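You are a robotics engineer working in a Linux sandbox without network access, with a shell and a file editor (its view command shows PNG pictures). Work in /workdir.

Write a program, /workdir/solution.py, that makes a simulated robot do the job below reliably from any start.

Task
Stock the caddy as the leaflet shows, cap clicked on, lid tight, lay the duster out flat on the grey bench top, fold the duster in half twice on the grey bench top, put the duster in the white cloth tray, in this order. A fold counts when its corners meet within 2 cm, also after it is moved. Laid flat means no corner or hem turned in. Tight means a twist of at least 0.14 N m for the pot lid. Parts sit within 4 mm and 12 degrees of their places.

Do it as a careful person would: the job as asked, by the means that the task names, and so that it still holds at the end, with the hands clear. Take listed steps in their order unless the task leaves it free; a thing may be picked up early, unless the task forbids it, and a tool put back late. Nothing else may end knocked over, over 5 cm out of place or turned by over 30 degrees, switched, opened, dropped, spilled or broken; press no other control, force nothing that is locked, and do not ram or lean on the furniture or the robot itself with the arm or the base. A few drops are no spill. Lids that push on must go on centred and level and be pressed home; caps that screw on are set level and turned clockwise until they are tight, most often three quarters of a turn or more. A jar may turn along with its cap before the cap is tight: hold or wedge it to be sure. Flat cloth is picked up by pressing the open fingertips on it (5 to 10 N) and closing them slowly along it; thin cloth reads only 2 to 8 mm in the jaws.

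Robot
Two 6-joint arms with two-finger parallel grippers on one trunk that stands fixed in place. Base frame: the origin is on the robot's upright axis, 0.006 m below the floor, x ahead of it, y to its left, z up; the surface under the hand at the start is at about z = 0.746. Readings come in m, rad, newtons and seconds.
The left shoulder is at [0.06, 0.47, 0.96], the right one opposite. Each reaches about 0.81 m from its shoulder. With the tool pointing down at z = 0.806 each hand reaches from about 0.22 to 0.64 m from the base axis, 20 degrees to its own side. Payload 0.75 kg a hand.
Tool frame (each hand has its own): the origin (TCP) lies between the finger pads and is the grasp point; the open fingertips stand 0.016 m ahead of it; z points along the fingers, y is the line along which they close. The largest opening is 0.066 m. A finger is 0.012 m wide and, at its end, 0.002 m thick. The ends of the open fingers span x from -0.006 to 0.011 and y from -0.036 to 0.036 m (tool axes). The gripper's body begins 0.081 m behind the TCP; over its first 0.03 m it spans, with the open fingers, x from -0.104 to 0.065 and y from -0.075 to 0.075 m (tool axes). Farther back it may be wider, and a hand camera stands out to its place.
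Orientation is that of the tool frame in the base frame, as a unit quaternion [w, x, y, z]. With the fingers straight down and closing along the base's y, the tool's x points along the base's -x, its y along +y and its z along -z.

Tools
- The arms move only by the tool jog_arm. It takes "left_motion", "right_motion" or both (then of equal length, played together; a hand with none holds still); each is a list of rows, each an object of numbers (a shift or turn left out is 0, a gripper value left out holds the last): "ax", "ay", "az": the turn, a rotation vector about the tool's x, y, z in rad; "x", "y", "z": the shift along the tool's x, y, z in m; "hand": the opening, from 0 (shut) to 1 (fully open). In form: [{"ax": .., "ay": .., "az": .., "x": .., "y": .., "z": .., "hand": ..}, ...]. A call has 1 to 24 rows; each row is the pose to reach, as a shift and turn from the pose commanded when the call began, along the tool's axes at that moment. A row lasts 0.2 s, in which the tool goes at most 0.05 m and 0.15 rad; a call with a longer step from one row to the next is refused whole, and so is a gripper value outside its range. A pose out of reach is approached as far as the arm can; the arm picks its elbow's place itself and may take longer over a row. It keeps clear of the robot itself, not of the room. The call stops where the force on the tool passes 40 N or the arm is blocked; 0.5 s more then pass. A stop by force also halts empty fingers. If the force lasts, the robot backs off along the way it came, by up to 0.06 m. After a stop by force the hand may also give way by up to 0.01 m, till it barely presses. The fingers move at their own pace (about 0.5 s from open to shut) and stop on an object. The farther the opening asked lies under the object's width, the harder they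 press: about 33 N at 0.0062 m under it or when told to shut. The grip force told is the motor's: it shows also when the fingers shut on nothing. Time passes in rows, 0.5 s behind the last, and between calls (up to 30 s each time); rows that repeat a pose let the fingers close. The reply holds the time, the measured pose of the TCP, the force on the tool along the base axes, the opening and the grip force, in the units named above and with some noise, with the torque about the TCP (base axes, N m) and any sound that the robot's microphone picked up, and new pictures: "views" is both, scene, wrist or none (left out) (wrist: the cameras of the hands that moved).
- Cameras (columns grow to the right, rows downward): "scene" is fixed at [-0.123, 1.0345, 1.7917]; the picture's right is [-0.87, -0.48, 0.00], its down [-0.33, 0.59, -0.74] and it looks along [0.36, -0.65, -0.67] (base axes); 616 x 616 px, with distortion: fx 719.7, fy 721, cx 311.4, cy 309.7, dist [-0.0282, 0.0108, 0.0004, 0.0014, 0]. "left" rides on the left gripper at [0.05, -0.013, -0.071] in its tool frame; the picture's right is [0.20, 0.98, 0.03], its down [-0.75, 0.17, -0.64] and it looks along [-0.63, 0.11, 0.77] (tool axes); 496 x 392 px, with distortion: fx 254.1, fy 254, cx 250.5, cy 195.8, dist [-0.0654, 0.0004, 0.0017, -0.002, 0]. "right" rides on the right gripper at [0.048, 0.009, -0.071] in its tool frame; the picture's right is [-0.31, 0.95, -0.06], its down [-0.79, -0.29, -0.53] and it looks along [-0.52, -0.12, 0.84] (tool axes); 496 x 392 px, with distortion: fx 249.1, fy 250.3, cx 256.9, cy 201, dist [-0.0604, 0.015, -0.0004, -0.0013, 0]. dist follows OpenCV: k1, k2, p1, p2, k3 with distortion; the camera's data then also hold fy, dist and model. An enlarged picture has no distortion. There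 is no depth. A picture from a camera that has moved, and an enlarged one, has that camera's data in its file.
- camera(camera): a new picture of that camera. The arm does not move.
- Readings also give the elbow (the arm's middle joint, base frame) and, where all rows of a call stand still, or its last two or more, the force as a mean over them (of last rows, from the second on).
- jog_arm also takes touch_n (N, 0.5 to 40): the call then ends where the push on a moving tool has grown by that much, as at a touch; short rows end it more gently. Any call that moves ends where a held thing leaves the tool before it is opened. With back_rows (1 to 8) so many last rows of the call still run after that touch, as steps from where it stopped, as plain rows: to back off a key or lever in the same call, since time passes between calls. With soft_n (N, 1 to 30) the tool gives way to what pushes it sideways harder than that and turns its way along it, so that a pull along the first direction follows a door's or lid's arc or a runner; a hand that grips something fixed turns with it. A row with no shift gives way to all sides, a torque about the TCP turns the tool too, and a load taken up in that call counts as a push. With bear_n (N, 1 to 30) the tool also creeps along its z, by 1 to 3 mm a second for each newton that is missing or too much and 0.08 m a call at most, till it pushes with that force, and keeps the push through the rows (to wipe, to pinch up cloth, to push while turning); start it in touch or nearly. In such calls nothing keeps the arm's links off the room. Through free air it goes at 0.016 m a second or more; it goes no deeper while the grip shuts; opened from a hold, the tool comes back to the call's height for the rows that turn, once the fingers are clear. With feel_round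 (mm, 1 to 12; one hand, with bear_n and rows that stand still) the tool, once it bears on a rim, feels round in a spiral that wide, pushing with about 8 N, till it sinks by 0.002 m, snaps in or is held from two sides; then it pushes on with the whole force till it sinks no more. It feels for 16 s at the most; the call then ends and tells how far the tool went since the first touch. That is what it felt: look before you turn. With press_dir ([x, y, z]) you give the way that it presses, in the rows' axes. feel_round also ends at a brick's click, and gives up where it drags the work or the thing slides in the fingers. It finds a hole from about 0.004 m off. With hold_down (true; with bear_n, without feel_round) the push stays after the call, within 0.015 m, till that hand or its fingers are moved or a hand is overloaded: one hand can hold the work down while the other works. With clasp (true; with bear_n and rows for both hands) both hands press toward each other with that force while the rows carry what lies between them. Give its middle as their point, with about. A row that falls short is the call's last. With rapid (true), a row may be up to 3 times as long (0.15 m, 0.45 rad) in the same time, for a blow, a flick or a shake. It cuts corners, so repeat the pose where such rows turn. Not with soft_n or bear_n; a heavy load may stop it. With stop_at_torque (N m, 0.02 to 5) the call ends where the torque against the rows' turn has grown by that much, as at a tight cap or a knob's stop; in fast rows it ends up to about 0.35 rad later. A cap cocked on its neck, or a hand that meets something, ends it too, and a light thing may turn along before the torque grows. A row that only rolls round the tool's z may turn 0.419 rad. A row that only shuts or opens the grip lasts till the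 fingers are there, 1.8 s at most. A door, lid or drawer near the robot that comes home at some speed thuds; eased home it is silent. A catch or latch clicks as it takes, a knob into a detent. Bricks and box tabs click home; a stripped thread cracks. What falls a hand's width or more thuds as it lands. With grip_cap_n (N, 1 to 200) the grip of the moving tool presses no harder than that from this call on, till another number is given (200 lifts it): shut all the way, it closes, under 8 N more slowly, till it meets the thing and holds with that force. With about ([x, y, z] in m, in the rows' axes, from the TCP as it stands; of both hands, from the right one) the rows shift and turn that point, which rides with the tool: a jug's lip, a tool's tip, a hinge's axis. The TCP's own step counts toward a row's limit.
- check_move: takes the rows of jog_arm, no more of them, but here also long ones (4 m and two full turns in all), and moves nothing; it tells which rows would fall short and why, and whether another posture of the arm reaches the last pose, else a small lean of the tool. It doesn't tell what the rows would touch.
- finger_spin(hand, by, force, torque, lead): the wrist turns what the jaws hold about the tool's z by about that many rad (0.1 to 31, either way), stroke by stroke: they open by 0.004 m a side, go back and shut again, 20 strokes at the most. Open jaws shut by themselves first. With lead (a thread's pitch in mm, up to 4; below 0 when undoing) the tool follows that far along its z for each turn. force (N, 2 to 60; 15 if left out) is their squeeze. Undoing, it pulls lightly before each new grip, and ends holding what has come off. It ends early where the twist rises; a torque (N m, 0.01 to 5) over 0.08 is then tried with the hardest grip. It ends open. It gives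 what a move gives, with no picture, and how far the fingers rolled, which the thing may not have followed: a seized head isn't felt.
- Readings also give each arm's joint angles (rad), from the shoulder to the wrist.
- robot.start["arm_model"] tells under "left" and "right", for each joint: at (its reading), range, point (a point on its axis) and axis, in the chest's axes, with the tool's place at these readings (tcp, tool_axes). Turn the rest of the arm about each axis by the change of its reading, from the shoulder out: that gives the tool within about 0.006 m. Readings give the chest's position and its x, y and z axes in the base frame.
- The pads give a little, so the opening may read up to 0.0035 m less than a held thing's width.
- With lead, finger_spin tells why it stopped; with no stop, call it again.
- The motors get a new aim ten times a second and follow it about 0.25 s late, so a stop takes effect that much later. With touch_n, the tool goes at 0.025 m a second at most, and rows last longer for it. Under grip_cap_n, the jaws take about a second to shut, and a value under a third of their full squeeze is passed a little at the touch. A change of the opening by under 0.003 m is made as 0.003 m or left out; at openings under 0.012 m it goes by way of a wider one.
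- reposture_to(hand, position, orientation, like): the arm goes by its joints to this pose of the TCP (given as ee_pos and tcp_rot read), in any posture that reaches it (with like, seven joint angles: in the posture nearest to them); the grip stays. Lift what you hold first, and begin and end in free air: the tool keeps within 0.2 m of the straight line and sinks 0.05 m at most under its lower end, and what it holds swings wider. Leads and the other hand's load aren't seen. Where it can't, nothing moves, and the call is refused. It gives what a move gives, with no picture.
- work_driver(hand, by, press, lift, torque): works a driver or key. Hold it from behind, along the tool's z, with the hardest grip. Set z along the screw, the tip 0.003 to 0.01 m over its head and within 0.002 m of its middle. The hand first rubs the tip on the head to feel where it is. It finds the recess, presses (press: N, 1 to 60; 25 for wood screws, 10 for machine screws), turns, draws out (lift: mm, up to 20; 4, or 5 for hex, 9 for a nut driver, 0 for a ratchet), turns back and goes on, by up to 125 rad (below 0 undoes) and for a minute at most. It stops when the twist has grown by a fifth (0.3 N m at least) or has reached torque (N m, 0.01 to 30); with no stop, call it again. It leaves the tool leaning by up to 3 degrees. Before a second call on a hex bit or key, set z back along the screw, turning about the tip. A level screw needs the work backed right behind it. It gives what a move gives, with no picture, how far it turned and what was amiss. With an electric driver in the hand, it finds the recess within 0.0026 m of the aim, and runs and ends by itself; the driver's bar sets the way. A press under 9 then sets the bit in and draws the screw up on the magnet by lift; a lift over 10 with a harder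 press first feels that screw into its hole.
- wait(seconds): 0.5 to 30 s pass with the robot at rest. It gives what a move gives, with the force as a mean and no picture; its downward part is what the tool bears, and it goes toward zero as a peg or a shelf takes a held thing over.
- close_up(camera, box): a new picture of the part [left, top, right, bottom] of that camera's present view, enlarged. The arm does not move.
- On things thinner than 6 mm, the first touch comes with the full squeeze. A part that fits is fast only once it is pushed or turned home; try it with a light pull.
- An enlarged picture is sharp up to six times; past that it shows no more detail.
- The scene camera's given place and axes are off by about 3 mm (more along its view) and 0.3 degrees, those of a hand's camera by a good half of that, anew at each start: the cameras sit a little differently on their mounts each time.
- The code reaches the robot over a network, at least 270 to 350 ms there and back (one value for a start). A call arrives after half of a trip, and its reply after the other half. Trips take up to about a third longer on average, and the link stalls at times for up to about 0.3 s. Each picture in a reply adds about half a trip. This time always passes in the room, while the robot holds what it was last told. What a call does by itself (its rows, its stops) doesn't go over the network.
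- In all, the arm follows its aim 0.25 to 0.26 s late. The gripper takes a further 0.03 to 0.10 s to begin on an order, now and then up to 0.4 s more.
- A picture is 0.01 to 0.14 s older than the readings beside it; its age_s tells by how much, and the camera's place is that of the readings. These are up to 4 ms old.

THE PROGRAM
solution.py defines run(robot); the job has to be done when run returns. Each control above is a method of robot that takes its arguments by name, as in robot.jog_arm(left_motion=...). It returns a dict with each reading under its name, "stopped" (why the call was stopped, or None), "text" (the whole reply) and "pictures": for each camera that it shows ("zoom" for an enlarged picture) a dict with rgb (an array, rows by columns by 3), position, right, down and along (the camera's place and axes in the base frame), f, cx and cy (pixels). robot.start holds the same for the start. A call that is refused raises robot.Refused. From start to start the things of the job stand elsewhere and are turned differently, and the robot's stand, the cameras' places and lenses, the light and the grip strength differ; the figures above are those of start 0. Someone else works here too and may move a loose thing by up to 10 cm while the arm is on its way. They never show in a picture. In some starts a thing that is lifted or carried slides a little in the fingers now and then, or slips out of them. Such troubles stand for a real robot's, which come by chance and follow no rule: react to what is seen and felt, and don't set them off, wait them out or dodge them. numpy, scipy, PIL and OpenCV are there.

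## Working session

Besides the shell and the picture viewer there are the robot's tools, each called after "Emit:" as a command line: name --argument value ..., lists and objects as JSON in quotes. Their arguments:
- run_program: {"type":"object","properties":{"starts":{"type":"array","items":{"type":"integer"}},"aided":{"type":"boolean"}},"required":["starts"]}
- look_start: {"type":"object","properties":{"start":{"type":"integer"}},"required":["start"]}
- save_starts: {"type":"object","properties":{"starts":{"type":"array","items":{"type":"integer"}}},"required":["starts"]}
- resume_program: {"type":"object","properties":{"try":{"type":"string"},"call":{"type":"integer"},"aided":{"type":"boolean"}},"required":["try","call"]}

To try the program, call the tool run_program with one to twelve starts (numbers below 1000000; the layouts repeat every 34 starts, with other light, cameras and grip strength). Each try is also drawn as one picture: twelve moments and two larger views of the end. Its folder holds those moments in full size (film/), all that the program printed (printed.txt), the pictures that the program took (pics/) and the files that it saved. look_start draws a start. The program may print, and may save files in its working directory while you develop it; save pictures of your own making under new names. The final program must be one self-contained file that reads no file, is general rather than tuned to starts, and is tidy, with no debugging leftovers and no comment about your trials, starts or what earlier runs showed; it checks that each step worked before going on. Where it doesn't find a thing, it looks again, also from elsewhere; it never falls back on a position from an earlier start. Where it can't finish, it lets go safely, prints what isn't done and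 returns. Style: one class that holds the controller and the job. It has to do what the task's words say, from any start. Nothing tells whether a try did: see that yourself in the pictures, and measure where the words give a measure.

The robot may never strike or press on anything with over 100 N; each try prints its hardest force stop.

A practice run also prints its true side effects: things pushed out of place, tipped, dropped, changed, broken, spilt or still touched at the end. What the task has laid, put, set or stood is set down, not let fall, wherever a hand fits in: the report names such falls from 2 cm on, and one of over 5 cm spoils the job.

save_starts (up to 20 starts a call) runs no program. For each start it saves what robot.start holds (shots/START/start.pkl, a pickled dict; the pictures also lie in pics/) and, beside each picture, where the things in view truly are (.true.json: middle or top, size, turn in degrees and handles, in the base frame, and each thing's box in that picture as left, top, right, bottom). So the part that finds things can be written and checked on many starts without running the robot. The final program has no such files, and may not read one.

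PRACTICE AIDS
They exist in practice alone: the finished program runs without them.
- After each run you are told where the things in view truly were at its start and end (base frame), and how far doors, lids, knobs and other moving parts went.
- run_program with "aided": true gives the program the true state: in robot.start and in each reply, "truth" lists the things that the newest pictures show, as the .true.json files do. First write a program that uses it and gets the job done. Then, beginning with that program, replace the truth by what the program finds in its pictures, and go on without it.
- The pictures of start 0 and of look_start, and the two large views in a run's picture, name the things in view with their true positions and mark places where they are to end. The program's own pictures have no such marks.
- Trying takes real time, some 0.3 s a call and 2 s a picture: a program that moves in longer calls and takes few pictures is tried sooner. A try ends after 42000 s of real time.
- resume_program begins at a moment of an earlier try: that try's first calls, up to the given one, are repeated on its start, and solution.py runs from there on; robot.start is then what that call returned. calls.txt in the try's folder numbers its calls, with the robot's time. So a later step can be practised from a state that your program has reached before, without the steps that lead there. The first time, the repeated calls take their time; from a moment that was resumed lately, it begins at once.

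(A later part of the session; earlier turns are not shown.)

View /workdir/tmp/o.png

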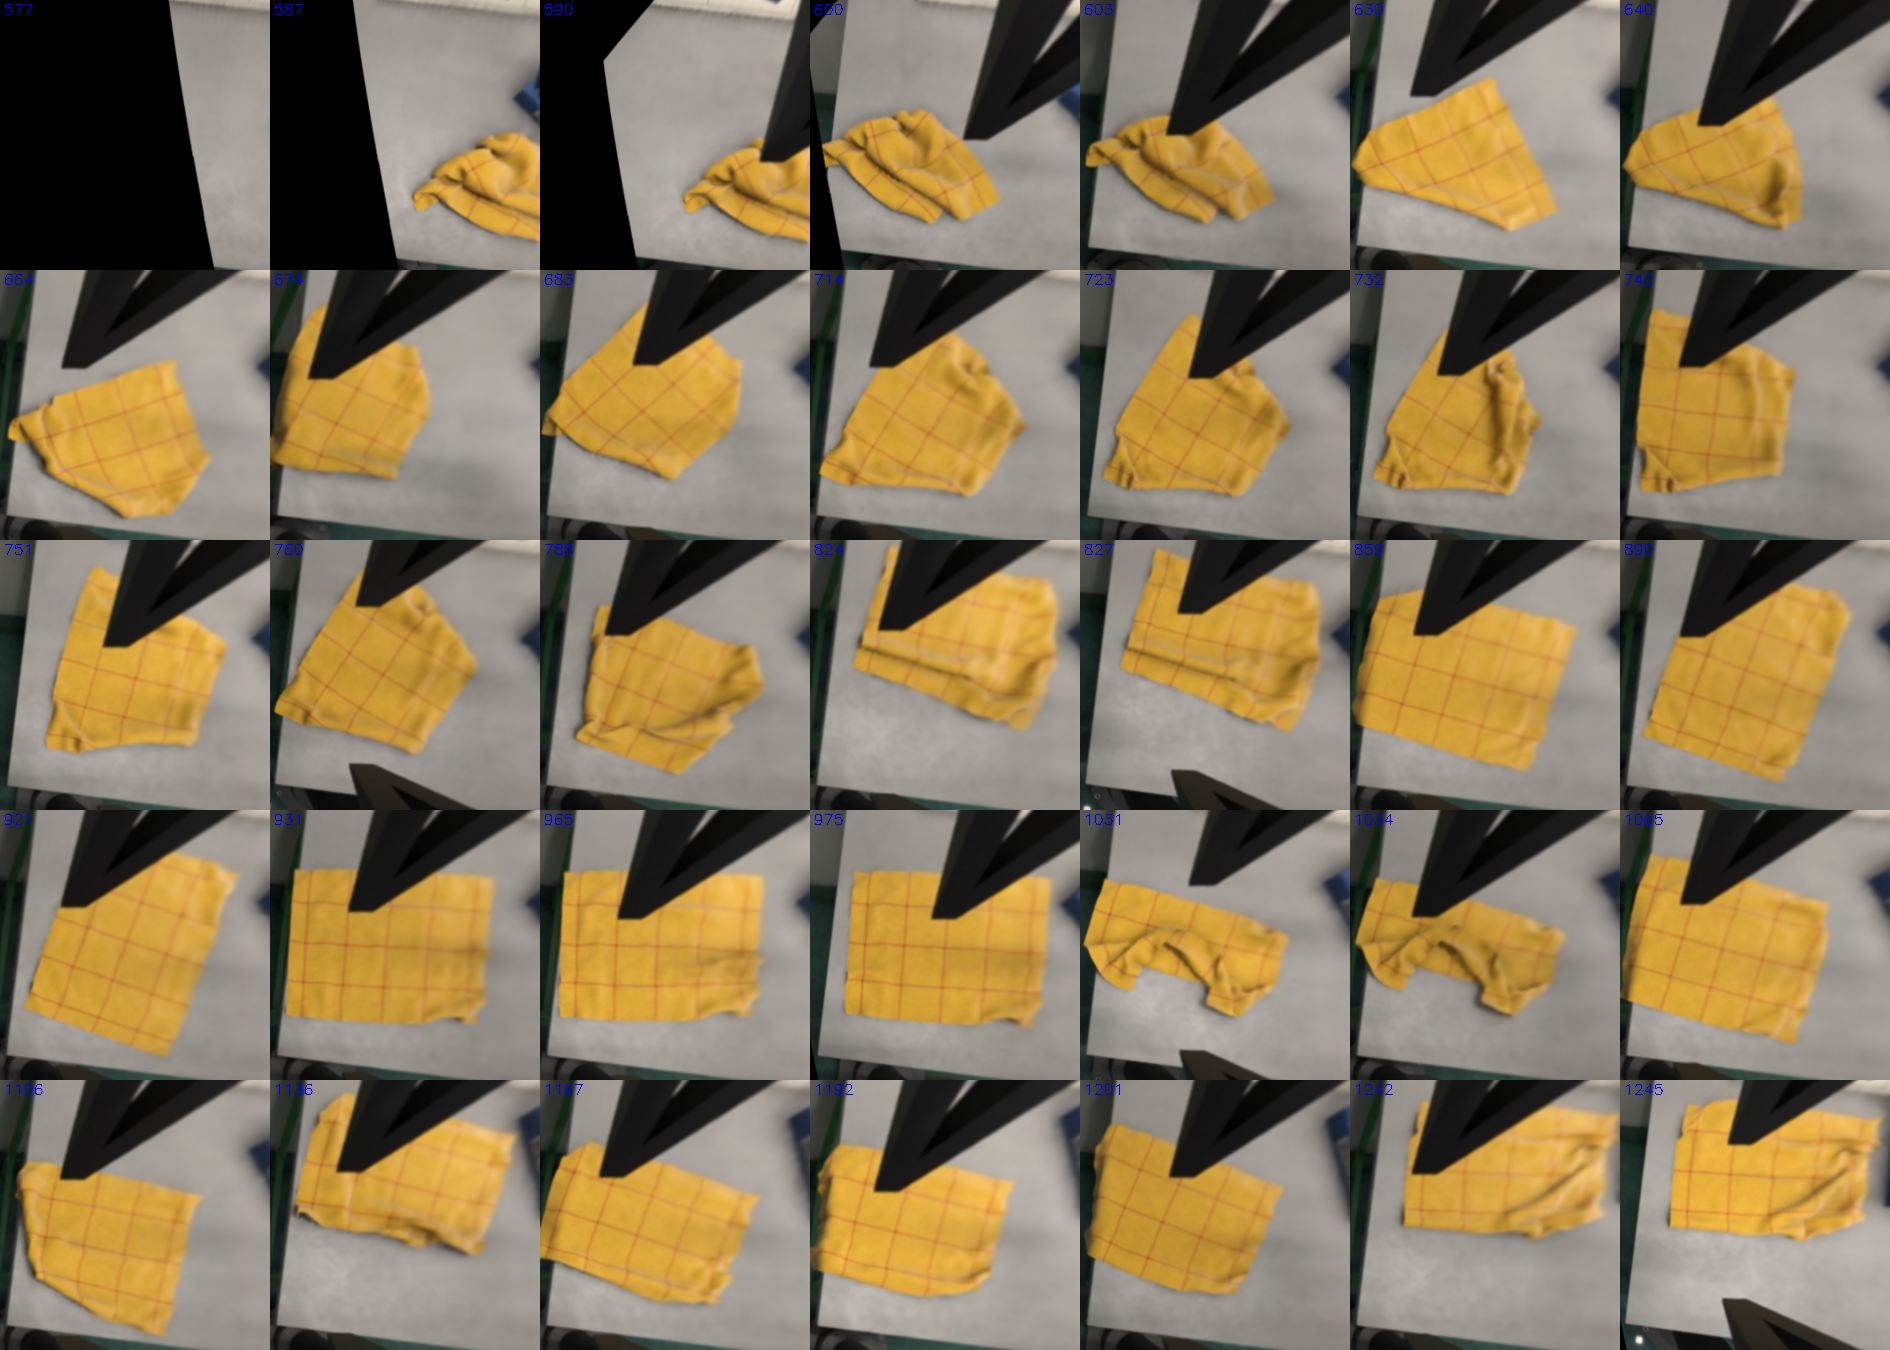

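```bash
cd /workdir && export PYTHONPATH=$PYTHONPATH:. && bash tmp/f.sh 147_start203 869 962 200 | grep -v MARK; echo; bash tmp/f.sh 147_start139 722 758 200; echo; bash tmp/f.sh 147_start201 712 758 200; grep -E '\] (site|towed)' runs/147_start201/notes.txt | cut -c1-150
```

```text
[870 1735.3] cloth area 0.996 sides [351. 267. 362. 281.] dent 11 | (0.97, 15) [[311, 250, 6], [304, -91, 3], [565, -109, 1], [579, 243, 2]] 
[872 1738.7] aim left [-1.84 -2.92] 1.0
[873 1738.7] aim right [-0.57 0.59] 1.0
[881 1758.7] ruck left 0.08 0.0017 0.0057 [[313, 245, 7], [323, -100, 4], [567, -108, 1], [577, 242, 2]]
[882 1761.2] near [ 1. -0.8 -1.62] [ 4.2 0.5 -4.3]
[883 1762.6] near [-0.43 0.46 -0.34] [ 4.2 -0.3 -4.2]
[884 1764.0] near [ 1.11 -0.3 1.42] [-1.5 0.1 -2.4]
[886 1766.9] covered left [1. 1. 1. 1. 1. 1. 1. 1. 1.]
[888 1769.6] slid left 0.014 [[305, 233, 11], [323, -100, 4], [567, -108, 1], [574, 243, 2]]
[892 1776.6] layers left 0.0018
[895 1785.5] >> jog_arm stopped in row 13 (right hand): the force on the tool passed its limit at 55 N (the readings are from after the stop); the commanded pose is now the measured one | 
[895 1785.5] FAILED fold_duster stopped in row 13 (right hand): the force on the tool passed its limit at 55 N (the readings are from after the stop); the commanded pose is now the measured one
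[903 1798.6] cloth area 0.976 sides [350. 260. 361. 278.] dent 14 | (0.95, 15) [[307, 242, 6], [318, -99, 3], [567, -108, 1], [575, 243, 2]] 
[903 1798.6] hem 3.4178 [ 0.57 -0.11] 0.8552 [0.58 0.24] 0.7347
[903 1798.6] hem 1.9851 [0.58 0.24] 0.7347 [0.31 0.24] 0.4684
[903 1798.6] hem 1.7867 [0.31 0.24] 0.4684 [ 0.32 -0.1 ] 0.7691
[903 1798.6] hem 1.2778 [ 0.32 -0.1 ] 0.7691 [ 0.57 -0.11] 0.8552
[903 1798.6] grips 1 [ 0.57 -0.11] [0.58 0.24] [0, 13] False
[903 1798.6] grips -1 [0.58 0.24] [0.31 0.24] [4, 0] False
[903 1798.6] grips -1 [0.31 0.24] [ 0.32 -0.1 ] [12, 19] True
[903 1798.6] grips 1 [ 0.57 -0.11] [0.58 0.24] [0, 13] False
[903 1798.6] grips 1 [ 0.59 -0.11] [0.6 0.24] [0, 13] False
[903 1798.6] grips 1 [ 0.57 -0.14] [0.58 0.21] [1, 13] True
[903 1798.6] grips 1 [ 0.57 -0.15] [0.58 0.2 ] [1, 13] True
[903 1798.6] SWIVEL 0.0 [ 0. -0.04] 0.11
[905 1805.0] aim left [-0.95 -2.55] 1.0
[906 1805.0] aim right [-0.46 0.09] 1.0
[913 1816.6] cloth area 0.988 sides [350. 272. 357. 275.] dent 11 | (0.97, 15) [[315, 213, 6], [300, -125, 3], [567, -146, 1], [581, 205, 2]] 
[915 1820.1] aim left [-1.59 -0.59] 1.0
[916 1820.1] aim right [-0.6 0.74] 1.0
[924 1838.8] ruck left 0.0815 -0.0001 0.0127 [[322, 211, 7], [320, -131, 6], [565, -146, 1], [578, 204, 2]]
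[925 1841.2] near [-0.21 0.09 -0.16] [ 4.8 -0.1 -3.6]
[926 1842.6] near [0.67 0.48 0.14] [-3.9 2.6 2.3]
[927 1844.1] near [-0.18 -0.63 -0. ] [-2.6 1.4 2.4]
[929 1846.9] covered left [1. 1. 1. 1. 1. 1. 1. 1. 1.]
[931 1849.7] slid left 0.017 [[308, 197, 11], [320, -131, 6], [565, -146, 1], [577, 205, 2]]
[935 1856.7] layers left 0.0018
[939 1864.2] ruck right 0.1135 -0.002 0.009 [[310, 200, 11], [315, -131, 3], [567, -146, 1], [577, 205, 2]]
[940 1866.1] near [3.25 3.27 3.95] [0.9 1.5 5.3]
[941 1867.5] near [-1.34 0.6 -0.28] [-3.2 -3.4 1.2]
[942 1869.0] near [ 0.22 -0.8 -0.63] [-3.3 -1.3 1.7]
[944 1871.8] covered right [1. 1. 1. 1. 1. 1. 1. 1. 1.]
[946 1875.4] slid right 0.021 [[310, 200, 11], [298, -122, 8], [567, -146, 1], [577, 205, 2]]
[950 1882.5] layers right 0.0021
[950 1882.5] GRIP left 0.0018 0.017 [[17, -1, -8]]
[950 1882.5] GRIP right 0.0021 0.021 [[21, -1, -9]]
[955 1888.3] cloth track left 2.0399 [553.9 203. ] [10. -5.] [[390, 196, 139], [391, -107, 144], [544, -147, 1], [552, 203, 2]]
[955 1888.3] cloth track right 2.125 [ 545.52 -151.23] [15. -2.] [[390, 196, 139], [391, -107, 144], [544, -147, 1], [552, 203, 2]]
[956 1894.0] >> jog_arm stopped in row 17 (right hand): the force on the tool passed its limit at 46 N (the readings are from after the stop); the commanded pose is now the measured one | 
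[956 1894.0] FAILED fold_duster stopped in row 17 (right hand): the force on the tool passed its limit at 46 N (the readings are from after the stop); the commanded pose is now the measured one
[960 1904.5] >> jog_arm None | left hand out of reach, approached as far as the arm can: row 5 (row 5: joint 6 at its end (1 is at the shoulder); short by 0.007 m and 0.052 rad)
[962 1907.2] >> jog_arm None | right hand out of reach, approached as far as the arm can: row 3 (row 3: joint 6 at its end (1 is at the shoulder); short by 0.021 m and 0.122 rad)


[727 1410.2] tray 0.8212 ('vs truth', [0.6, -1.4, 0.5], -108.0, 0)
[727 1410.2] cloth area 0.263 sides [175. 143. 176. 150.] dent 9 | (0.27, 24) [[613, -277, 7], [622, -277, 12], [624, -273, 11], [623, -271, 8]] ('GAP', [11, 4, 10, 3, 12, 7])
[727 1410.2] in tray -0.0171
[730 1413.0] search_caddy [0.62] True [0.6 0.37 0.74]
[731 1413.0] search_caddy [0.04] False [0.54 0.32 0.76]
[732 1413.0] search_caddy [0.62] True [0.59 0.37 0.74]
[733 1413.0] search_caddy [0.11] False [0.59 0.31 0.73]
[736 1422.7] track [0.4] True [-0.12 -0.24 0. ] ('vs truth', [-1.1, -0.6, 0.0], -84.0, 0)
[738 1427.4] FAILED return_caddy something is in the hand's way
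[745 1437.2] search_caddy [0.61] True [0.6 0.37 0.74]
[746 1437.2] search_caddy [0.03] False [0.53 0.32 0.75]
[747 1437.2] search_caddy [0.62] True [0.6 0.37 0.74]
[748 1437.2] search_caddy [0.15] False [0.6 0.32 0.72]
[751 1446.9] track [0.39] True [-0.15 -0.1 0. ] ('vs truth', [-1.2, -0.5, 0.0], -84.0, 0)
[753 1451.4] FAILED return_caddy something is in the hand's way
[753 1451.4] Traceback (most recent call last):


[713 1391.7] closed left lid 0.0459
[714 1396.8] towed lid [ 0.08 -0.14 0. ] [14.72 -8.84 -0.31] [-10.4 6.6 1. ]
[720 1405.0] search_caddy [0.6] True [0.56 0.32 0.74]
[721 1405.0] search_caddy [0.56] True [0.56 0.32 0.75]
[722 1405.0] search_caddy [0.01] False [0.51 0.3 0.76]
[723 1405.0] search_caddy [0.1] False [0.52 0.39 0.76]
[724 1405.0] now [0.56 0.32 0.74] [('can', 0.796, 0, -111.0), ('oil', 0.796, 0, -120.0), ('cap', 0.84, 0, 101.0), ('lid', 0.795, 0, 108.0), ('pot', 0.772, 0, 38.0), ('caddy', 0.754, 0, -45.0)]

[180 339.3] towed can [-0.    0.19 -0.  ] [0.11 4.73 1.12] [ 3.  -5.1 -0.5]
[438 844.4] site 4.0135 [-0.1   0.03 -0.  ] [0.47 0.04 0.74] -0.1
[444 860.4] towed can [-0.1   0.03 -0.  ] [-21.68  -1.35   2.02] [ 8.8 -1.4 -4.2]
[454 869.0] site 2.8206 [0.1  0.02 0.  ] [0.48 0.04 0.74] -0.1
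[454 869.0] site 2.8263 [0.13 0.01 0.  ] [0.48 0.04 0.74] -0.1
[454 869.0] site 2.843 [0.1 0.  0. ] [0.47 0.04 0.74] -0.1
[454 869.0] site 2.8651 [0.07 0.01 0.  ] [0.47 0.04 0.74] -0.1
[454 869.0] site 2.9101 [0.13 0.03 0.  ] [0.48 0.04 0.74] -0.1
[454 869.0] site 2.9108 [ 0.1  -0.01  0.  ] [0.47 0.04 0.74] -0.1
[454 869.0] site 2.9502 [0.07 0.   0.  ] [0.47 0.04 0.74] -0.1
[454 869.0] site 3.0366 [-0.07  0.01 -0.  ] [0.47 0.04 0.74] -0.1
[460 890.6] towed can [-0.07  0.01 -0.  ] [-18.53  -1.17   3.15] [ 8.4 -0.5 -2.8]
[470 899.2] site 2.3732 [0. 0. 0.] [0.48 0.04 0.74] -0.1
[714 1396.8] towed lid [ 0.08 -0.14  0.  ] [14.72 -8.84 -0.31] [-10.4   6.6   1. ]
```

```bash
cd /workdir && export PYTHONPATH=$PYTHONPATH:. && python - <<'E'
from dev.util import *
L=pickle.load(open('runs/147_start203/log.pkl','rb'))
for e in L:
    if e['n'] in (893,894,895,896,936,937,938,940,941,942,943,945,951,952,956,957):
        r=e['reply'];print(e['n'],e['control'],len(e['args'].get('right_motion',[])),'q',e['q']['right'],'aim',e['aim']['right'],r['right_ee_pos'],r['right_wrist_force'],r['right_moment'],r['right_elbow'])
for n in (895,956):
    e=[e for e in L if e['n']==n][0];T=forward('right',e['aim']['right'])
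    for i,row in enumerate(e['args']['right_motion']):
        P=T@nudge(np.array([row.get(k,0) for k in ('ax','ay','az','x','y','z')]));print(n,i+1,backward('right',P),P[:3,3])
L=pickle.load(open('runs/147_start139/log.pkl','rb'))
for e in L:
    if e['n'] in (735,737,738,739,752,753):
        r=e['reply'];print(e['n'],e['control'],len(e['args'].get('left_motion',[])),'q',e['q']['left'],r['left_ee_pos'],r['left_wrist_force'],r['left_grip_width'])
E
python dev/show.py approach follow slide go lead; grep -E '\] (site|towed)' runs/147_start139/notes.txt | cut -c1-150
```

```text
893 jog_arm 6 q [ 0.84  0.77  1.21 -0.03  1.18 -0.7 ] aim [ 0.84  0.86  1.23 -0.03  1.06 -0.69] [0.4151, -0.0832, 0.8159] [-0.5, -0.1, -2.0] [0.1, -0.11, 0.01] [0.2281, -0.283, 1.1338]
894 jog_arm 13 q [ 0.65  0.52  1.27  0.47  1.41 -0.43] aim [ 0.83  0.74  1.19 -0.03  1.18 -0.7 ] [0.3929, -0.1025, 0.9482] [5.7, 4.6, 1.1] [-0.11, 0.08, 0.12] [0.22, -0.3479, 1.1908]
895 jog_arm 13 q [ 0.46  0.6   1.63  1.07  1.04 -0.46] aim [ 0.83  0.74  1.19 -0.03  1.18 -0.7 ] [0.4266, -0.1179, 0.8619] [-1.3, 1.3, 4.1] [-0.78, -0.42, -0.25] [0.2559, -0.372, 1.174]
896 wait 0 q [ 0.46  0.6   1.63  1.07  1.04 -0.46] aim [ 0.46  0.6   1.63  1.07  1.04 -0.46] [0.4265, -0.1181, 0.8617] [-1.2, -0.5, 5.0] [-0.77, -0.45, -0.26] [0.2559, -0.372, 1.174]
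936 jog_arm 6 q [ 0.79  0.67  1.4  -0.02  1.07 -0.73] aim [ 0.79  0.77  1.42 -0.02  0.97 -0.72] [0.4098, -0.1183, 0.8154] [1.2, 1.7, -3.4] [0.03, -0.1, 0.01] [0.223, -0.3042, 1.159]
937 jog_arm 12 q [0.59 0.59 1.65 0.48 0.85 0.01] aim [ 0.79  0.65  1.39 -0.01  1.08 -0.73] [0.4146, -0.1492, 0.8044] [4.5, 2.8, -2.3] [-0.06, 0.05, 0.08] [0.2391, -0.35, 1.176]
938 jog_arm 4 q [ 0.59  0.63  1.66  0.5   0.8  -0.02] aim [0.59 0.57 1.65 0.48 0.84 0.02] [0.4136, -0.1491, 0.7845] [0.1, 0.3, 2.1] [-0.06, 0.1, 0.07] [0.2461, -0.3449, 1.1681]
940 jog_arm 3 q [ 0.56  0.63  1.71  0.66  0.77 -0.21] aim [ 0.6   0.64  1.66  0.5   0.8  -0.01] [0.4109, -0.1475, 0.7816] [0.9, 1.5, 5.3] [-0.31, -0.37, 0.16] [0.2499, -0.35, 1.1673]
941 jog_arm 3 q [ 0.58  0.65  1.69  0.67  0.78 -0.15] aim [ 0.55  0.65  1.72  0.68  0.77 -0.19] [0.4072, -0.1392, 0.7762] [-3.2, -3.4, 1.2] [0.0, -0.14, -0.08] [0.252, -0.3449, 1.1621]
942 jog_arm 3 q [ 0.55  0.67  1.68  0.81  0.8  -0.29] aim [ 0.58  0.66  1.68  0.67  0.78 -0.14] [0.4093, -0.1331, 0.777] [-3.3, -1.3, 1.7] [-0.06, -0.15, 0.01] [0.2591, -0.3469, 1.1569]
943 jog_arm 10 q [ 0.56  0.7   1.75  1.14  0.84 -0.58] aim [ 0.55  0.68  1.68  0.82  0.8  -0.3 ] [0.3851, -0.1091, 0.7776] [3.6, 2.3, -3.0] [-0.06, -0.14, -0.05] [0.2617, -0.344, 1.152]
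945 jog_arm 11 q [ 0.61  0.62  2.02  1.45  0.82 -0.89] aim [ 0.56  0.68  1.76  1.15  0.84 -0.58] [0.3184, -0.1128, 0.7783] [3.5, 2.1, -2.4] [-0.07, -0.11, 0.0] [0.2429, -0.343, 1.169]
951 jog_arm 6 q [ 0.57  0.54  1.99  1.21  0.89 -0.07] aim [ 0.71  0.53  2.19  1.85  0.51 -0.95] [0.3225, -0.1276, 0.8081] [-3.2, -1.4, 1.4] [0.0, -0.13, -0.11] [0.232, -0.359, 1.1869]
952 jog_arm 14 q [0.57 0.34 1.97 1.15 0.69 1.28] aim [ 0.57  0.55  1.98  1.22  0.89 -0.07] [0.3809, -0.1263, 0.8778] [4.1, 2.8, -1.9] [-0.01, 0.04, 0.18] [0.1911, -0.3859, 1.2231]
956 jog_arm 18 q [0.46 0.66 1.6  1.18 0.6  2.48] aim [0.57 0.33 1.98 1.15 0.68 1.3 ] [0.5187, -0.1294, 0.8312] [5.2, 2.3, 3.6] [-0.4, 0.13, 0.16] [0.2671, -0.3679, 1.1609]
957 wait 0 q [0.46 0.66 1.61 1.18 0.6  2.48] aim [0.46 0.66 1.6  1.18 0.6  2.48] [0.5185, -0.1296, 0.8312] [4.8, 1.7, 2.8] [-0.38, 0.1, 0.14] [0.2671, -0.3679, 1.1609]
895 1 [ 0.82  0.74  1.19  0.02  1.18 -0.69] [ 0.42 -0.08  0.83]
895 2 [ 0.79  0.75  1.18  0.1   1.18 -0.66] [ 0.43 -0.08  0.83]
895 3 [ 0.75  0.75  1.18  0.18  1.18 -0.63] [ 0.43 -0.08  0.84]
895 4 [ 0.72  0.75  1.18  0.27  1.17 -0.6 ] [ 0.43 -0.08  0.84]
895 5 [ 0.69  0.75  1.18  0.35  1.16 -0.56] [ 0.44 -0.08  0.84]
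895 6 [ 0.65  0.75  1.19  0.43  1.15 -0.52] [ 0.45 -0.08  0.85]
895 7 [ 0.63  0.75  1.19  0.47  1.14 -0.5 ] [ 0.45 -0.08  0.85]
895 8 [ 0.63  0.75  1.19  0.49  1.14 -0.49] [ 0.45 -0.08  0.85]
895 9 [ 0.61  0.84  1.11  0.48  1.15 -0.5 ] [ 0.47 -0.08  0.82]
895 10 [ 0.58  0.96  1.01  0.49  1.16 -0.54] [ 0.49 -0.09  0.79]
895 11 [ 0.55  1.08  0.9   0.49  1.16 -0.57] [ 0.51 -0.1   0.75]
895 12 [ 0.53  1.15  0.83  0.49  1.16 -0.58] [ 0.52 -0.1   0.73]
895 13 [ 0.53  1.17  0.81  0.48  1.17 -0.59] [ 0.52 -0.1   0.72]
956 1 [0.55 0.36 1.99 1.23 0.68 1.24] [ 0.39 -0.13  0.87]
956 2 [0.52 0.38 2.01 1.37 0.7  1.17] [ 0.4  -0.13  0.87]
956 3 [0.49 0.41 2.02 1.51 0.71 1.11] [ 0.41 -0.14  0.87]
956 4 [0.47 0.43 2.03 1.64 0.73 1.06] [ 0.42 -0.14  0.86]
956 5 [0.46 0.46 2.04 1.76 0.75 1.02] [ 0.43 -0.14  0.86]
956 6 [0.48 0.46 2.02 1.79 0.68 1.12] [ 0.44 -0.14  0.86]
956 7 [0.49 0.47 2.   1.81 0.62 1.22] [ 0.45 -0.14  0.86]
956 8 [0.5  0.48 1.98 1.81 0.56 1.33] [ 0.46 -0.14  0.85]
956 9 [0.51 0.5  1.94 1.75 0.5  1.49] [ 0.47 -0.14  0.84]
956 10 [0.51 0.53 1.89 1.66 0.45 1.68] [ 0.47 -0.14  0.83]
956 11 [0.51 0.56 1.84 1.52 0.43 1.91] [ 0.48 -0.14  0.83]
956 12 [0.5  0.59 1.78 1.34 0.43 2.16] [ 0.49 -0.14  0.82]
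956 13 [0.49 0.64 1.71 1.2  0.47 2.37] [ 0.5  -0.14  0.81]
956 14 [0.47 0.69 1.66 1.19 0.54 2.45] [ 0.51 -0.14  0.8 ]
956 15 [0.44 0.75 1.59 1.16 0.61 2.54] [ 0.51 -0.14  0.78]
956 16 [0.43 0.8  1.52 1.08 0.69 2.66] [ 0.51 -0.14  0.77]
956 17 [0.42 0.84 1.47 1.04 0.73 2.73] [ 0.52 -0.14  0.76]
956 18 [0.42 0.85 1.46 1.03 0.74 2.75] [ 0.52 -0.14  0.76]
735 jog_arm 9 q [ 0.38  0.65  1.23 -0.39  0.99  1.14] [0.6156, 0.3193, 0.8932] [0.0, -0.2, 1.7] 0.0626
737 jog_arm 9 q [ 0.37  0.75  1.3  -0.45  0.83  1.24] [0.6173, 0.3234, 0.8191] [-2.7, 0.2, 5.3] 0.0626
738 jog_arm 3 q [ 0.37  0.76  1.29 -0.47  0.82  1.24] [0.6215, 0.3236, 0.8191] [-3.0, 2.8, 14.8] 0.0628
739 wait 0 q [ 0.37  0.76  1.29 -0.47  0.82  1.24] [0.622, 0.3237, 0.8192] [-1.7, 2.0, 14.0] 0.0628
752 jog_arm 8 q [ 0.37  0.75  1.3  -0.46  0.83  1.25] [0.617, 0.3232, 0.8195] [1.0, -0.3, 4.0] 0.0628
753 jog_arm 3 q [ 0.37  0.76  1.29 -0.47  0.82  1.24] [0.6212, 0.323, 0.819] [-3.1, 2.4, 14.1] 0.0628
    def approach(self, hand, goal, gaps, way=-UP):
        """Near a pose by stages, so that the arm learns its lag without turning back."""
        for gap in gaps:
            self.slide(hand, shifted(goal, -gap * way), 0.012)
            miss = goal[:3, 3] - gap * way - self.tool(hand)[:3, 3]
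            if length(miss) > 0.018 or (miss @ way > 0.005 and -self.force(hand) @ way > 8):
                raise RuntimeError("something is in the hand's way")
    def follow(self, paths, widths=None, touching=False, **options):
        """Move one or both arms along joint paths; in free air, learn how far they sag."""
        if any(q[1] > JOINT_HIGH[1] + 0.1 or q[2] < JOINT_LOW[2] - 0.2 for path in paths.values() for q in path):
            raise RuntimeError("a way leads out of reach")
        reply = self.play({hand: self.lead(hand, path) for hand, path in paths.items()}, widths, **options)
        if reply["stopped"] or "meet the other arm" in reply["text"]:
            raise RuntimeError(reply["stopped"] or "the arms are in each other's way")
        if reply["whole"] and not touching:
            for hand in paths:
                sag = self.q[hand] - self.aim[hand] + self.going[hand] * FRICTION_LAG
                self.sag[hand] = sag - 0.5 * np.clip(sag - self.sag[hand], -0.005, 0.005)
                if (np.abs(sag - GRAVITY_LAG) > 0.025 + 2 * GRAVITY_LAG).any():
                    self.note('RESYNC', hand, sag * 1000)  #D
                    self.aim[hand], self.sag[hand] = self.aim[hand] + sag - GRAVITY_LAG, GRAVITY_LAG
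    def slide(self, hand, goal, step=0.02, width=None, touching=False):
        self.follow({hand: self.straight_path(hand, self.tool(hand), goal, step)}, {hand: width}, touching)
    def go(self, goals, widths):
        """Take one or both arms to some postures; where they would meet, one waits or both swing outward."""
        routes, options = {hand: np.array([self.q[hand], *self.route(hand, q)]) for hand, q in goals.items()}, []
        wanted = min(0.03, self.hand_gap({}) - 0.002, self.hand_gap(goals) - 0.002)
        for outward, delay in itertools.product((0.0, 0.12, 0.25), (0, 4, -4, 10, -10, 24, -24)):
            paths = {}
            for hand, route in routes.items():
                swung = route - outward * np.outer(np.sin(np.linspace(0, np.pi, len(route))), np.eye(6)[0])
                clear = outward and min(self.clearance(hand, q, skip=("duster",)) for q in swung) > 0.005
                paths[hand] = [*[route[0]] * int(SENSE[hand] * delay), *(swung if clear else route)[1:]]
            options.append((min(self.hand_gap({hand: path[:row + 1][-1] for hand, path in paths.items()})
                                for row in range(max(map(len, paths.values())))), paths))
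            if options[-1][0] >= wanted:
                break
        if outward or delay: self.note('   go', outward, delay, options[0][0], options[-1][0])  #D
        self.follow(max(options, key=lambda option: option[0])[1], widths)
    def lead(self, hand, path):
        """Aims that run ahead of a joint path by what gravity and friction will hold each joint back."""
        anchor, aims = self.q[hand], []
        for q in path:
            moved = ((q - anchor) * self.going[hand] > 0) | (np.abs(q - anchor) > 0.35 * FRICTION_LAG)
            self.going[hand] = np.where(moved, np.sign(q - anchor), self.going[hand])
            anchor = np.where(moved, q, anchor)
            aims.append(q - self.sag[hand] + self.going[hand] * FRICTION_LAG)
        return np.array(aims)
[408 775.7] site 1.786 [ 0.03  0.13 -0.  ] [ 0.42 -0.05  0.74] 0.0
[414 791.6] towed can [ 0.03  0.13 -0.  ] [5.14 0.6  0.7 ] [-4.4 -5.4  2. ]
[424 799.1] site 1.0632 [0. 0. 0.] [ 0.42 -0.04  0.74] 0.0
```

```bash
cd /workdir && export PYTHONPATH=$PYTHONPATH:. && ls runs/147_start203/state_8* runs/147_start139/state_7*; python - <<'E'
from dev.util import *
def ld(f):
    j=Dev.__new__(Dev);j.__dict__.update(pickle.load(open(f,'rb')));j.note=print;return j
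def show(j,hand,q,w):
    P=carry(j.tool(hand,q),hand_points(w));print({k:(round(distance_to(k,f,P).min()*1e3),(hand_points(w)[distance_to(k,f,P).argmin()]*1e3).round().tolist()) for k,f in j.place.items() if distance_to(k,f,P).min()<.05})
j=ld('runs/147_start203/state_870_seen.pkl');print(j.seated,{k:v[:3,3] for k,v in j.place.items()},bearing(j.place['caddy'][:,0]))
L={e['n']:e for e in pickle.load(open('runs/147_start203/log.pkl','rb'))}
show(j,'right',L[895]['q']['right'],.05);show(j,'right',L[956]['q']['right'],0.)
j=ld(glob.glob('runs/147_start139/state_72*')[0]);print(j.seated,{k:v[:3,3] for k,v in j.place.items()})
L={e['n']:e for e in pickle.load(open('runs/147_start139/log.pkl','rb'))}
show(j,'left',L[738]['q']['left'],.063);print(L[738]['tool']['left'],j.seat('lid')[:3,3]*1e3,L[738]['tool']['left'][:3,3]*1e3)
print([(t['name'],t['centre'],t.get('tilt')) for t in L[736]['reply']['truth']])
E
python dev/show.py move_caddy check_seat fit_in best_hold; bash tmp/f.sh 147_start203 350 505 170 | grep -vE 'search_caddy|track' | tail -50
```

```text
runs/147_start139/state_727_away.pkl
runs/147_start203/state_830_seen.pkl
runs/147_start203/state_860_seen.pkl
runs/147_start203/state_870_seen.pkl
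runs/147_start203/state_87_part.pkl
['can', 'oil', 'pot', 'cap', 'lid', 'brush', 'rod', 'stone'] {'caddy': array([ 0.44, -0.35,  0.75]), 'leaflet': array([ 0.67, -0.12,  0.75]), 'duster': array([0.44, 0.07, 0.75]), 'tray': array([ 0.57, -0.67,  0.75]), 'rest': array([ 0.28, -0.68,  0.75]), 'can': array([ 0.47, -0.29,  0.76]), 'oil': array([ 0.46, -0.35,  0.76]), 'pot': array([ 0.44, -0.41,  0.76]), 'cap': array([ 0.47, -0.29,  0.84]), 'lid': array([ 0.44, -0.41,  0.8 ]), 'brush': array([ 0.43, -0.28,  0.76]), 'rod': array([ 0.41, -0.34,  0.76]), 'stone': array([ 0.4 , -0.4 ,  0.76])} -1.82211456777531
{'can': (39, [0.0, -76.0, -98.0]), 'cap': (38, [0.0, -76.0, -98.0]), 'brush': (30, [22.0, -76.0, -98.0])}
{'can': (25, [-22.0, 76.0, -98.0]), 'cap': (25, [-22.0, 76.0, -98.0]), 'brush': (29, [-75.0, 25.0, -137.0])}
['can', 'oil', 'pot', 'cap', 'lid', 'brush', 'rod', 'stone'] {'caddy': array([0.6 , 0.37, 0.74]), 'leaflet': array([0.69, 0.27, 0.74]), 'duster': array([ 0.66, -0.37,  0.75]), 'tray': array([ 0.66, -0.37,  0.74]), 'rest': array([ 0.36, -0.4 ,  0.74]), 'can': array([0.61, 0.43, 0.75]), 'oil': array([0.61, 0.37, 0.75]), 'pot': array([0.62, 0.31, 0.75]), 'cap': array([0.61, 0.43, 0.83]), 'lid': array([0.62, 0.31, 0.8 ]), 'brush': array([0.56, 0.43, 0.75]), 'rod': array([0.56, 0.37, 0.75]), 'stone': array([0.57, 0.31, 0.75])}
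{'caddy': (34, [7.0, -34.0, 16.0]), 'oil': (14, [-18.0, 52.0, -23.0]), 'pot': (10, [7.0, 32.0, 16.0]), 'lid': (7, [7.0, 32.0, 16.0]), 'rod': (14, [4.0, 58.0, -42.0]), 'stone': (12, [27.0, 38.0, -42.0])}
[[-0.77 -0.47  0.44  0.62]
 [-0.41  0.88  0.24  0.31]
 [-0.5   0.   -0.87  0.83]
 [ 0.    0.    0.    1.  ]] [619.39 312.12 797.69] [622.43 312.01 826.12]
    def move_caddy(self, frame):
        self.place["caddy"] = pose(about_z(bearing(frame[:, 0])), flat(frame[:3, 3]) + self.level * UP)
        for name in self.seated:
            self.place[name] = self.seat(name)
    def check_seat(self, name):
        """Look whether a part that the hand has let go of sits in its place."""
        def outline(eye):
            return [(points[shown], directions[shown], colour) for points, directions, colour in outline_of(name, True)(eye)
                    for shown in [points[:, 2] > CADDY_SIZE[2] + 0.002 - SEATS[name][1]] if shown.any()]

        for view in self.caddy_views():
            self.track_caddy(view)
            score, frame = polish([view], outline, self.seat(name), [0.02, 0.02, 0.4 * (name in BARS), 0.001, 0.001, 0.002], 0 * UP)
            self.note('seat', name, score, (frame - self.seat(name))[:3, 3] * 1000, np.degrees(np.arccos(frame[2, 2])), self.miss(name, self.seat(name)))  #D
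            self.draw(view, outline, frame, 'seat_' + name)  #D
            if score - (name in BARS) * self.see_through(view, frame) > {"rod": 0.47, "stone": 0.4, "oil": 0.35}.get(name, 0.25):
                return
        self.seated.remove(name)
        self.lost[name] = self.lost["caddy"] = self.place.pop(name)[:3, 3]
        raise RuntimeError(f"the {name} didn't stay in its place")
    def fit_in(self, hand):
        """Bring the held part home in the caddy."""
        name = self.held[hand][0]
        hole, home, rim, clear = SEATS[name]
        placing = self.best_placing(hand, self.held[hand], self.seat(name), ("caddy", hole))
        if not placing:
            return self.put_aside(hand)
        self.travel(hand, self.posture(hand, shifted(placing[1], (clear - home + 0.03) * UP)))
        self.clicked = False
        for attempt in range(7):
            load = self.held[hand]
            for gap in (0.018 if name == "cap" else 0.012, 0.075):
                self.held[hand] = load
                self.slide(hand, shifted(self.upright(hand, name), (rim - home + gap) * UP), 0.012)
                if self.check_load(hand):
                    break
            if self.load_pose(hand)[2, 2] < np.cos(0.15):
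                return self.slide(hand, shifted(self.tool(hand), 0.025 * UP))
            if self.enter(hand, name, 0.002 * (attempt > 1) * heading(attempt * 2.4)) and self.sink(hand, name):
                break
            self.slide(hand, shifted(self.tool(hand), (rim + 0.005 - self.foot_height(hand)) * UP), 0.008, touching=True)
        else:
            raise RuntimeError(f"the {name} doesn't go in")
        if name == "cap":
            for force in (10, 18, 24, 28):
                self.push(hand, force)
                if self.clicked:
                    break
            if not self.clicked and self.foot_height(hand) > home - 0.001:
                self.note('NO SNAP', (self.load_pose(hand) - self.seat(name))[:3, 3] * 1000)  #D
                raise RuntimeError("the cap doesn't click on")
        self.place[name] = self.load_pose(hand)
        self.seated.append(name)
        self.let_go(hand)
    def best_hold(self, hand, load, skip=()):
        """The best way to take a thing with a given grip: (ease, tool pose, opening) or None."""
        name, grip = load
        frame, count = self.place[name], BARS[name][0] * 2 if name in BARS else 32
        outward = bearing(frame[:3, :3].T @ (frame[:3, 3] - SHOULDER[hand])) * (name not in BARS)
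        tools = [frame @ pose(about_z(outward + roll), 0) @ inverse(grip) for roll in np.arange(count) * 2 * np.pi / count]
        tools = [tool for tool in tools if abs(tool[2, 1]) < 0.3 and tool[2, 2] < 0]
        if name in BARS:
            tools = [tool for tool in tools
                     if self.clearance(hand, self.posture(hand, tool), 2 * RADIUS[name], ("duster", *BARS)) > 0.002]
        to_duster = self.place.get("duster", frame)[:3, 3] - frame[:3, 3]
        shunned = 0.7 * unit(to_duster) * (length(to_duster) < 0.14)
        for play in (0.016, 0.01, 0.007):
            width = 2 * RADIUS[name] + play
            options = [(ease - abs(tool[2, 1]) - abs(tool[:3, 1] @ shunned) + 40 * play, tool, width) for tool in tools
                       for ease in [self.ease(hand, tool, width, (name, *skip))] if ease is not None]
            if options:
                return max(options, key=lambda option: option[0])
        return None
[402 797.6] bar stone 0.7119 ('vs truth', [-1.4, 0.4, 2.2], -72.0, 90)
[402 797.6] rest 0.6656 ('vs truth', [-1.7, 0.1, 0.0], -87.0, 0) 93.1687
[408 812.1] dragged stone [-0.67 -0.52 -0.7 ] [-0.8 2.2 1.2] [-0.9 0.15 2.45 -0.03 0.54 0.02]
[409 812.1] SNAP drag [[408, -315, 1], [354, -418, 4], [512, -412, 1], [531, -275, 1]] [0.0658, 0.0] [304, 25]
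[410 816.1] dragged stone [28.02 8.71 -1.89] [-2.4 1.4 1.4] [-0.8 0.19 2.4 -0.02 0.57 0.02]
[411 816.1] SNAP drag [[408, -315, 1], [354, -418, 4], [512, -412, 1], [531, -275, 1]] [0.0658, 0.0] [304, 24]
[416 824.8] bar stone 0.7195 ('vs truth', [-1.6, 0.4, 1.6], -72.0, 90)
[416 824.8] rest 0.6474 ('vs truth', [-1.7, 0.1, 0.0], -87.0, 0) 93.1946
[422 839.5] dragged stone [-1.23 0.65 -0.55] [ 0.8 -1.5 2.2] [-0.9 0.16 2.44 -0.02 0.55 0.01]
[423 839.5] SNAP drag [[408, -315, 1], [354, -418, 4], [512, -412, 1], [531, -275, 1]] [0.0658, 0.0] [304, 25]
[424 843.2] dragged stone [26.95 9.11 -1.8 ] [-2.4 1.2 0.3] [-0.8 0.19 2.4 -0.03 0.57 0.02]
[425 843.2] SNAP drag [[408, -315, 1], [354, -418, 4], [512, -412, 1], [531, -275, 1]] [0.0658, 0.0] [304, 23]
[430 851.9] bar stone 0.704 ('vs truth', [-1.4, 0.4, 1.3], -43.0, 90)
[430 851.9] rest 0.6568 ('vs truth', [-1.7, 0.0, 0.0], -87.0, 0) 93.1947
[436 869.0] dragged stone [-0.87 1.34 -0.67] [ 0.2 -0.4 5.3] [-0.9 0.16 2.45 -0.02 0.55 0.02]
[437 869.0] SNAP drag [[408, -315, 1], [354, -418, 4], [512, -412, 1], [531, -275, 1]] [0.0658, 0.0] [304, 24]
[438 872.8] dragged stone [27.33 6.29 -0.9 ] [-3.3 2. 2.5] [-0.81 0.19 2.4 -0.03 0.56 0.02]
[439 872.8] SNAP drag [[408, -315, 1], [354, -418, 4], [512, -412, 1], [531, -275, 1]] [0.0658, 0.0] [304, 24]
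[444 881.4] bar stone 0.7077 ('vs truth', [-1.8, 0.4, 1.2], -41.0, 90)
[444 881.4] rest 0.6571 ('vs truth', [-1.8, 0.8, 0.0], -84.0, 0) 95.8642
[444 881.4] grip stone [-3.85 0. 33.1 ] [0.96 0. 0.28]
[446 888.2] rest 0.6062 ('vs truth', [-1.8, 0.2, 0.0], -84.0, 0) 95.7284
[446 888.2] sight stone 0.7436 ('vs truth', [-1.7, -0.7, -0.3], -41.0, 90)
[449 893.3] pick stone [-0.14 0.88 -0.06] lean 0.2644 play 0.016 room 0.5799
[450 895.7] closed right stone 0.0109
[451 897.8] FAILED ('stone',) the stone is not in its place
[465 930.8] bar stone 0.7627 ('vs truth', [-0.4, 0.1, 1.3], 92.0, 90)
[465 930.8] rest 0.0 ('vs truth', [-1.8, -0.8, 0.0], -84.0, 0) 95.7375
[465 930.8] grip stone [-2.5 0. 42. ] [-1. 0. -0.]
[467 937.6] rest 0.0 ('vs truth', [-1.8, -0.8, 0.0], -84.0, 0) 95.7375
[467 937.6] sight stone 0.6999 ('vs truth', [-0.1, -0.5, 1.1], 92.0, 90)
[470 942.8] pick stone [-0.9 -0.22 0.48] lean 0.0782 play 0.016 room 0.4241
[471 944.9] closed left stone 0.0109
[476 955.7] meet 0.7685 [1.29 0.14 0.21] [ 0.26 -0.19 0.76] ('vs truth', [-0.7, 0.0, -0.3], -80.0, 59)
[480 963.5] closed right stone 0.0109
[487 976.7] load stone polish 0.5099 [0.55 0.02 1.28]
[487 976.7] fit [0.96 0.89] [ 0.24 -0.65 0.66] [-0.46 -0.29 -0.99] ('vs truth', [-1.1, -1.2, 0.4], 80.0, 1)
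[489 980.9] over [ 0.49 -1.24 3.18] [ 0.87 0.64 1.27 -0.02 1.25 -0.54]
[490 982.7] down [ 1.89 -0.02 0.69] [-1. -0.3 12.1]
[491 985.8] down [2.2 1.81 0.65] [-0.8 0.1 7.4]
[492 988.8] down [1.13 1.33 0.54] [ 0.4 -1.1 7.3]
[493 991.9] down [ 0.62 1.95 -0.55] [ 1.3 2.9 10.1]
[494 994.9] down [-0.75 0.77 -6.6 ] [-0.5 -1.1 0.1]
[495 996.5] sink [-1.37 -0.56 7.65] [-0.2 0.8 1.8]
[496 998.1] sink [-1.11 1.29 0.33] [-5.9 -6.4 3.3]
[500 1005.0] seat stone 0.3856 [2.16 0.03 1.7 ] 0.9776 ('vs truth', [-2.2, 2.0, -0.0], 81.0, 0)
[502 1007.9] seat stone 0.6693 [ 1.81 -1.65 -1.2 ] 0.3525 ('vs truth', [-1.9, 1.8, -0.0], 81.0, 0)
[505 1014.0] tray 0.7515 ('vs truth', [-2.6, -0.9, -0.5], -110.0, 0)
[505 1014.0] site 2.0498 [ 0.02 -0.31 0. ] [0.46 0.1 0.75] -0.3
Traceback (most recent call last):
  File "<stdin>", line 12, in <module>
KeyError: 'centre'
```

```bash
cd /workdir && export PYTHONPATH=$PYTHONPATH:.; cat tmp/tr.py; python tmp/tr.py 147_start139 stone | tail -12; python tmp/tr.py 147_start203 caddy | tail -12; python - <<'E'
from dev.util import *
for d in sorted(glob.glob('runs/14[07]_*')+glob.glob('runs/133_*')):
    try: L=pickle.load(open(d+'/log.pkl','rb'))
    except: continue
    T={}
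    for e in L: T.update({t['name']:t for t in e['reply'].get('truth',[])})
    print(d[5:],[T[TRUE[k]].get('tilt') for k in ('can','oil','pot','brush','rod','stone')])
E
```

```text
"""tr.py RUN thing: when the thing's true place changes"""
from dev.util import *
log=pickle.load(open(glob.glob(f'runs/{sys.argv[1]}')[0]+'/log.pkl','rb'));last=None
for e in log:
    for t in e['reply'].get('truth',[]):
        if t['name']==TRUE[sys.argv[2]]:
            c=np.array(t['centre'])
            if last is None or length(c-last)>0.006: print(e['n'],'(prev seen',seen if last is not None else 0,')',c*1000,t.get('tilt'),t.get('yaw'));last=c
            seen=e['n']
1 (prev seen 0 ) [ 287. -408.  754.] 84 -22.0
345 (prev seen 344 ) [ 279. -411.  748.] 90 20.0
378 (prev seen 377 ) [ 282. -409.  795.] 90 19.0
379 (prev seen 378 ) [ 312. -229.  807.] 96 -81.0
380 (prev seen 379 ) [407. -85. 873.] 43 180.0
391 (prev seen 390 ) [534. 187. 851.] 0 -178.0
392 (prev seen 391 ) [535. 186. 834.] 1 -178.0
395 (prev seen 394 ) [532. 186. 824.] 1 -178.0
396 (prev seen 395 ) [534. 189. 817.] 0 -177.0
399 (prev seen 398 ) [534. 186. 807.] 0 -177.0
400 (prev seen 399 ) [535. 185. 799.] 1 -177.0
414 (prev seen 413 ) [571. 322. 798.] 19 -174.0
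1 (prev seen 0 ) [427. -40. 764.] 0 -99.0
377 (prev seen 376 ) [424. -34. 764.] 0 -103.0
511 (prev seen 510 ) [ 429. -190.  764.] 0 -103.0
512 (prev seen 511 ) [ 443. -349.  764.] 0 -104.0
530 (prev seen 529 ) [ 482. -264.  764.] 0 -134.0
956 (prev seen 955 ) [ 507. -239.  764.] 0 -147.0
1065 (prev seen 1064 ) [ 510. -246.  764.] 0 -151.0
1067 (prev seen 1066 ) [ 540. -220.  764.] 0 -163.0
1171 (prev seen 1170 ) [ 560. -246.  764.] 0 177.0
133_start136 [0, 0, 0, 0, 180, 180]
133_start138 [0, 0, 0, 0, 90, 180]
133_start139 [0, 0, 0, 0, 180, 0]
133_start140 [0, 0, 0, 0, 11, 19]
133_start141 [0, 0, 0, 0, 180, 180]
133_start142 [0, 0, 0, 0, 180, 174]
133_start143 [0, 0, 0, 0, 180, 180]
133_start144 [0, 0, 0, 84, 98, 90]
133_start146 [0, 0, 0, 0, 90, 90]
133_start147 [0, 0, 0, 0, 0, 180]
133_start167 [0, 0, 0, 0, 180, 0]
133_start189 [0, 0, 0, 0, 0, 180]
140_start148 [0, 0, 0, 0, 0, 180]
140_start149 [0, 0, 0, 0, 180, 180]
140_start150 [0, 0, 0, 0, 180, 180]
140_start151 [0, 0, 0, 0, 0, 161]
140_start152 [0, 0, 0, 0, 180, 180]
140_start153 [0, 0, 0, 0, 0, 0]
140_start154 [0, 0, 0, 0, 0, 0]
140_start156 [0, 0, 0, 0, 180, 0]
140_start157 [0, 0, 0, 0, 0, 180]
140_start158 [0, 0, 0, 0, 180, 180]
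140_start178 [0, 0, 0, 84, 98, 90]
140_start180 [0, 0, 0, 0, 180, 180]
147_start137 [0, 0, 0, 0, 180, 180]
147_start138 [0, 0, 0, 0, 0, 180]
147_start139 [0, 0, 0, 0, 173, 19]
147_start147 [0, 0, 0, 0, 0, 180]
147_start150 [0, 0, 0, 0, 180, 0]
147_start154 [0, 0, 0, 0, 0, 180]
147_start167 [0, 0, 0, 0, 180, 0]
147_start201 [0, 0, 0, 0, 180, 0]
147_start203 [0, 0, 0, 11, 12, 19]
147_start205 [0, 0, 0, 0, 180, 180]
147_start209 [0, 0, 0, 0, 180, 180]
147_start211 [0, 0, 0, 0, 174, 180]
```

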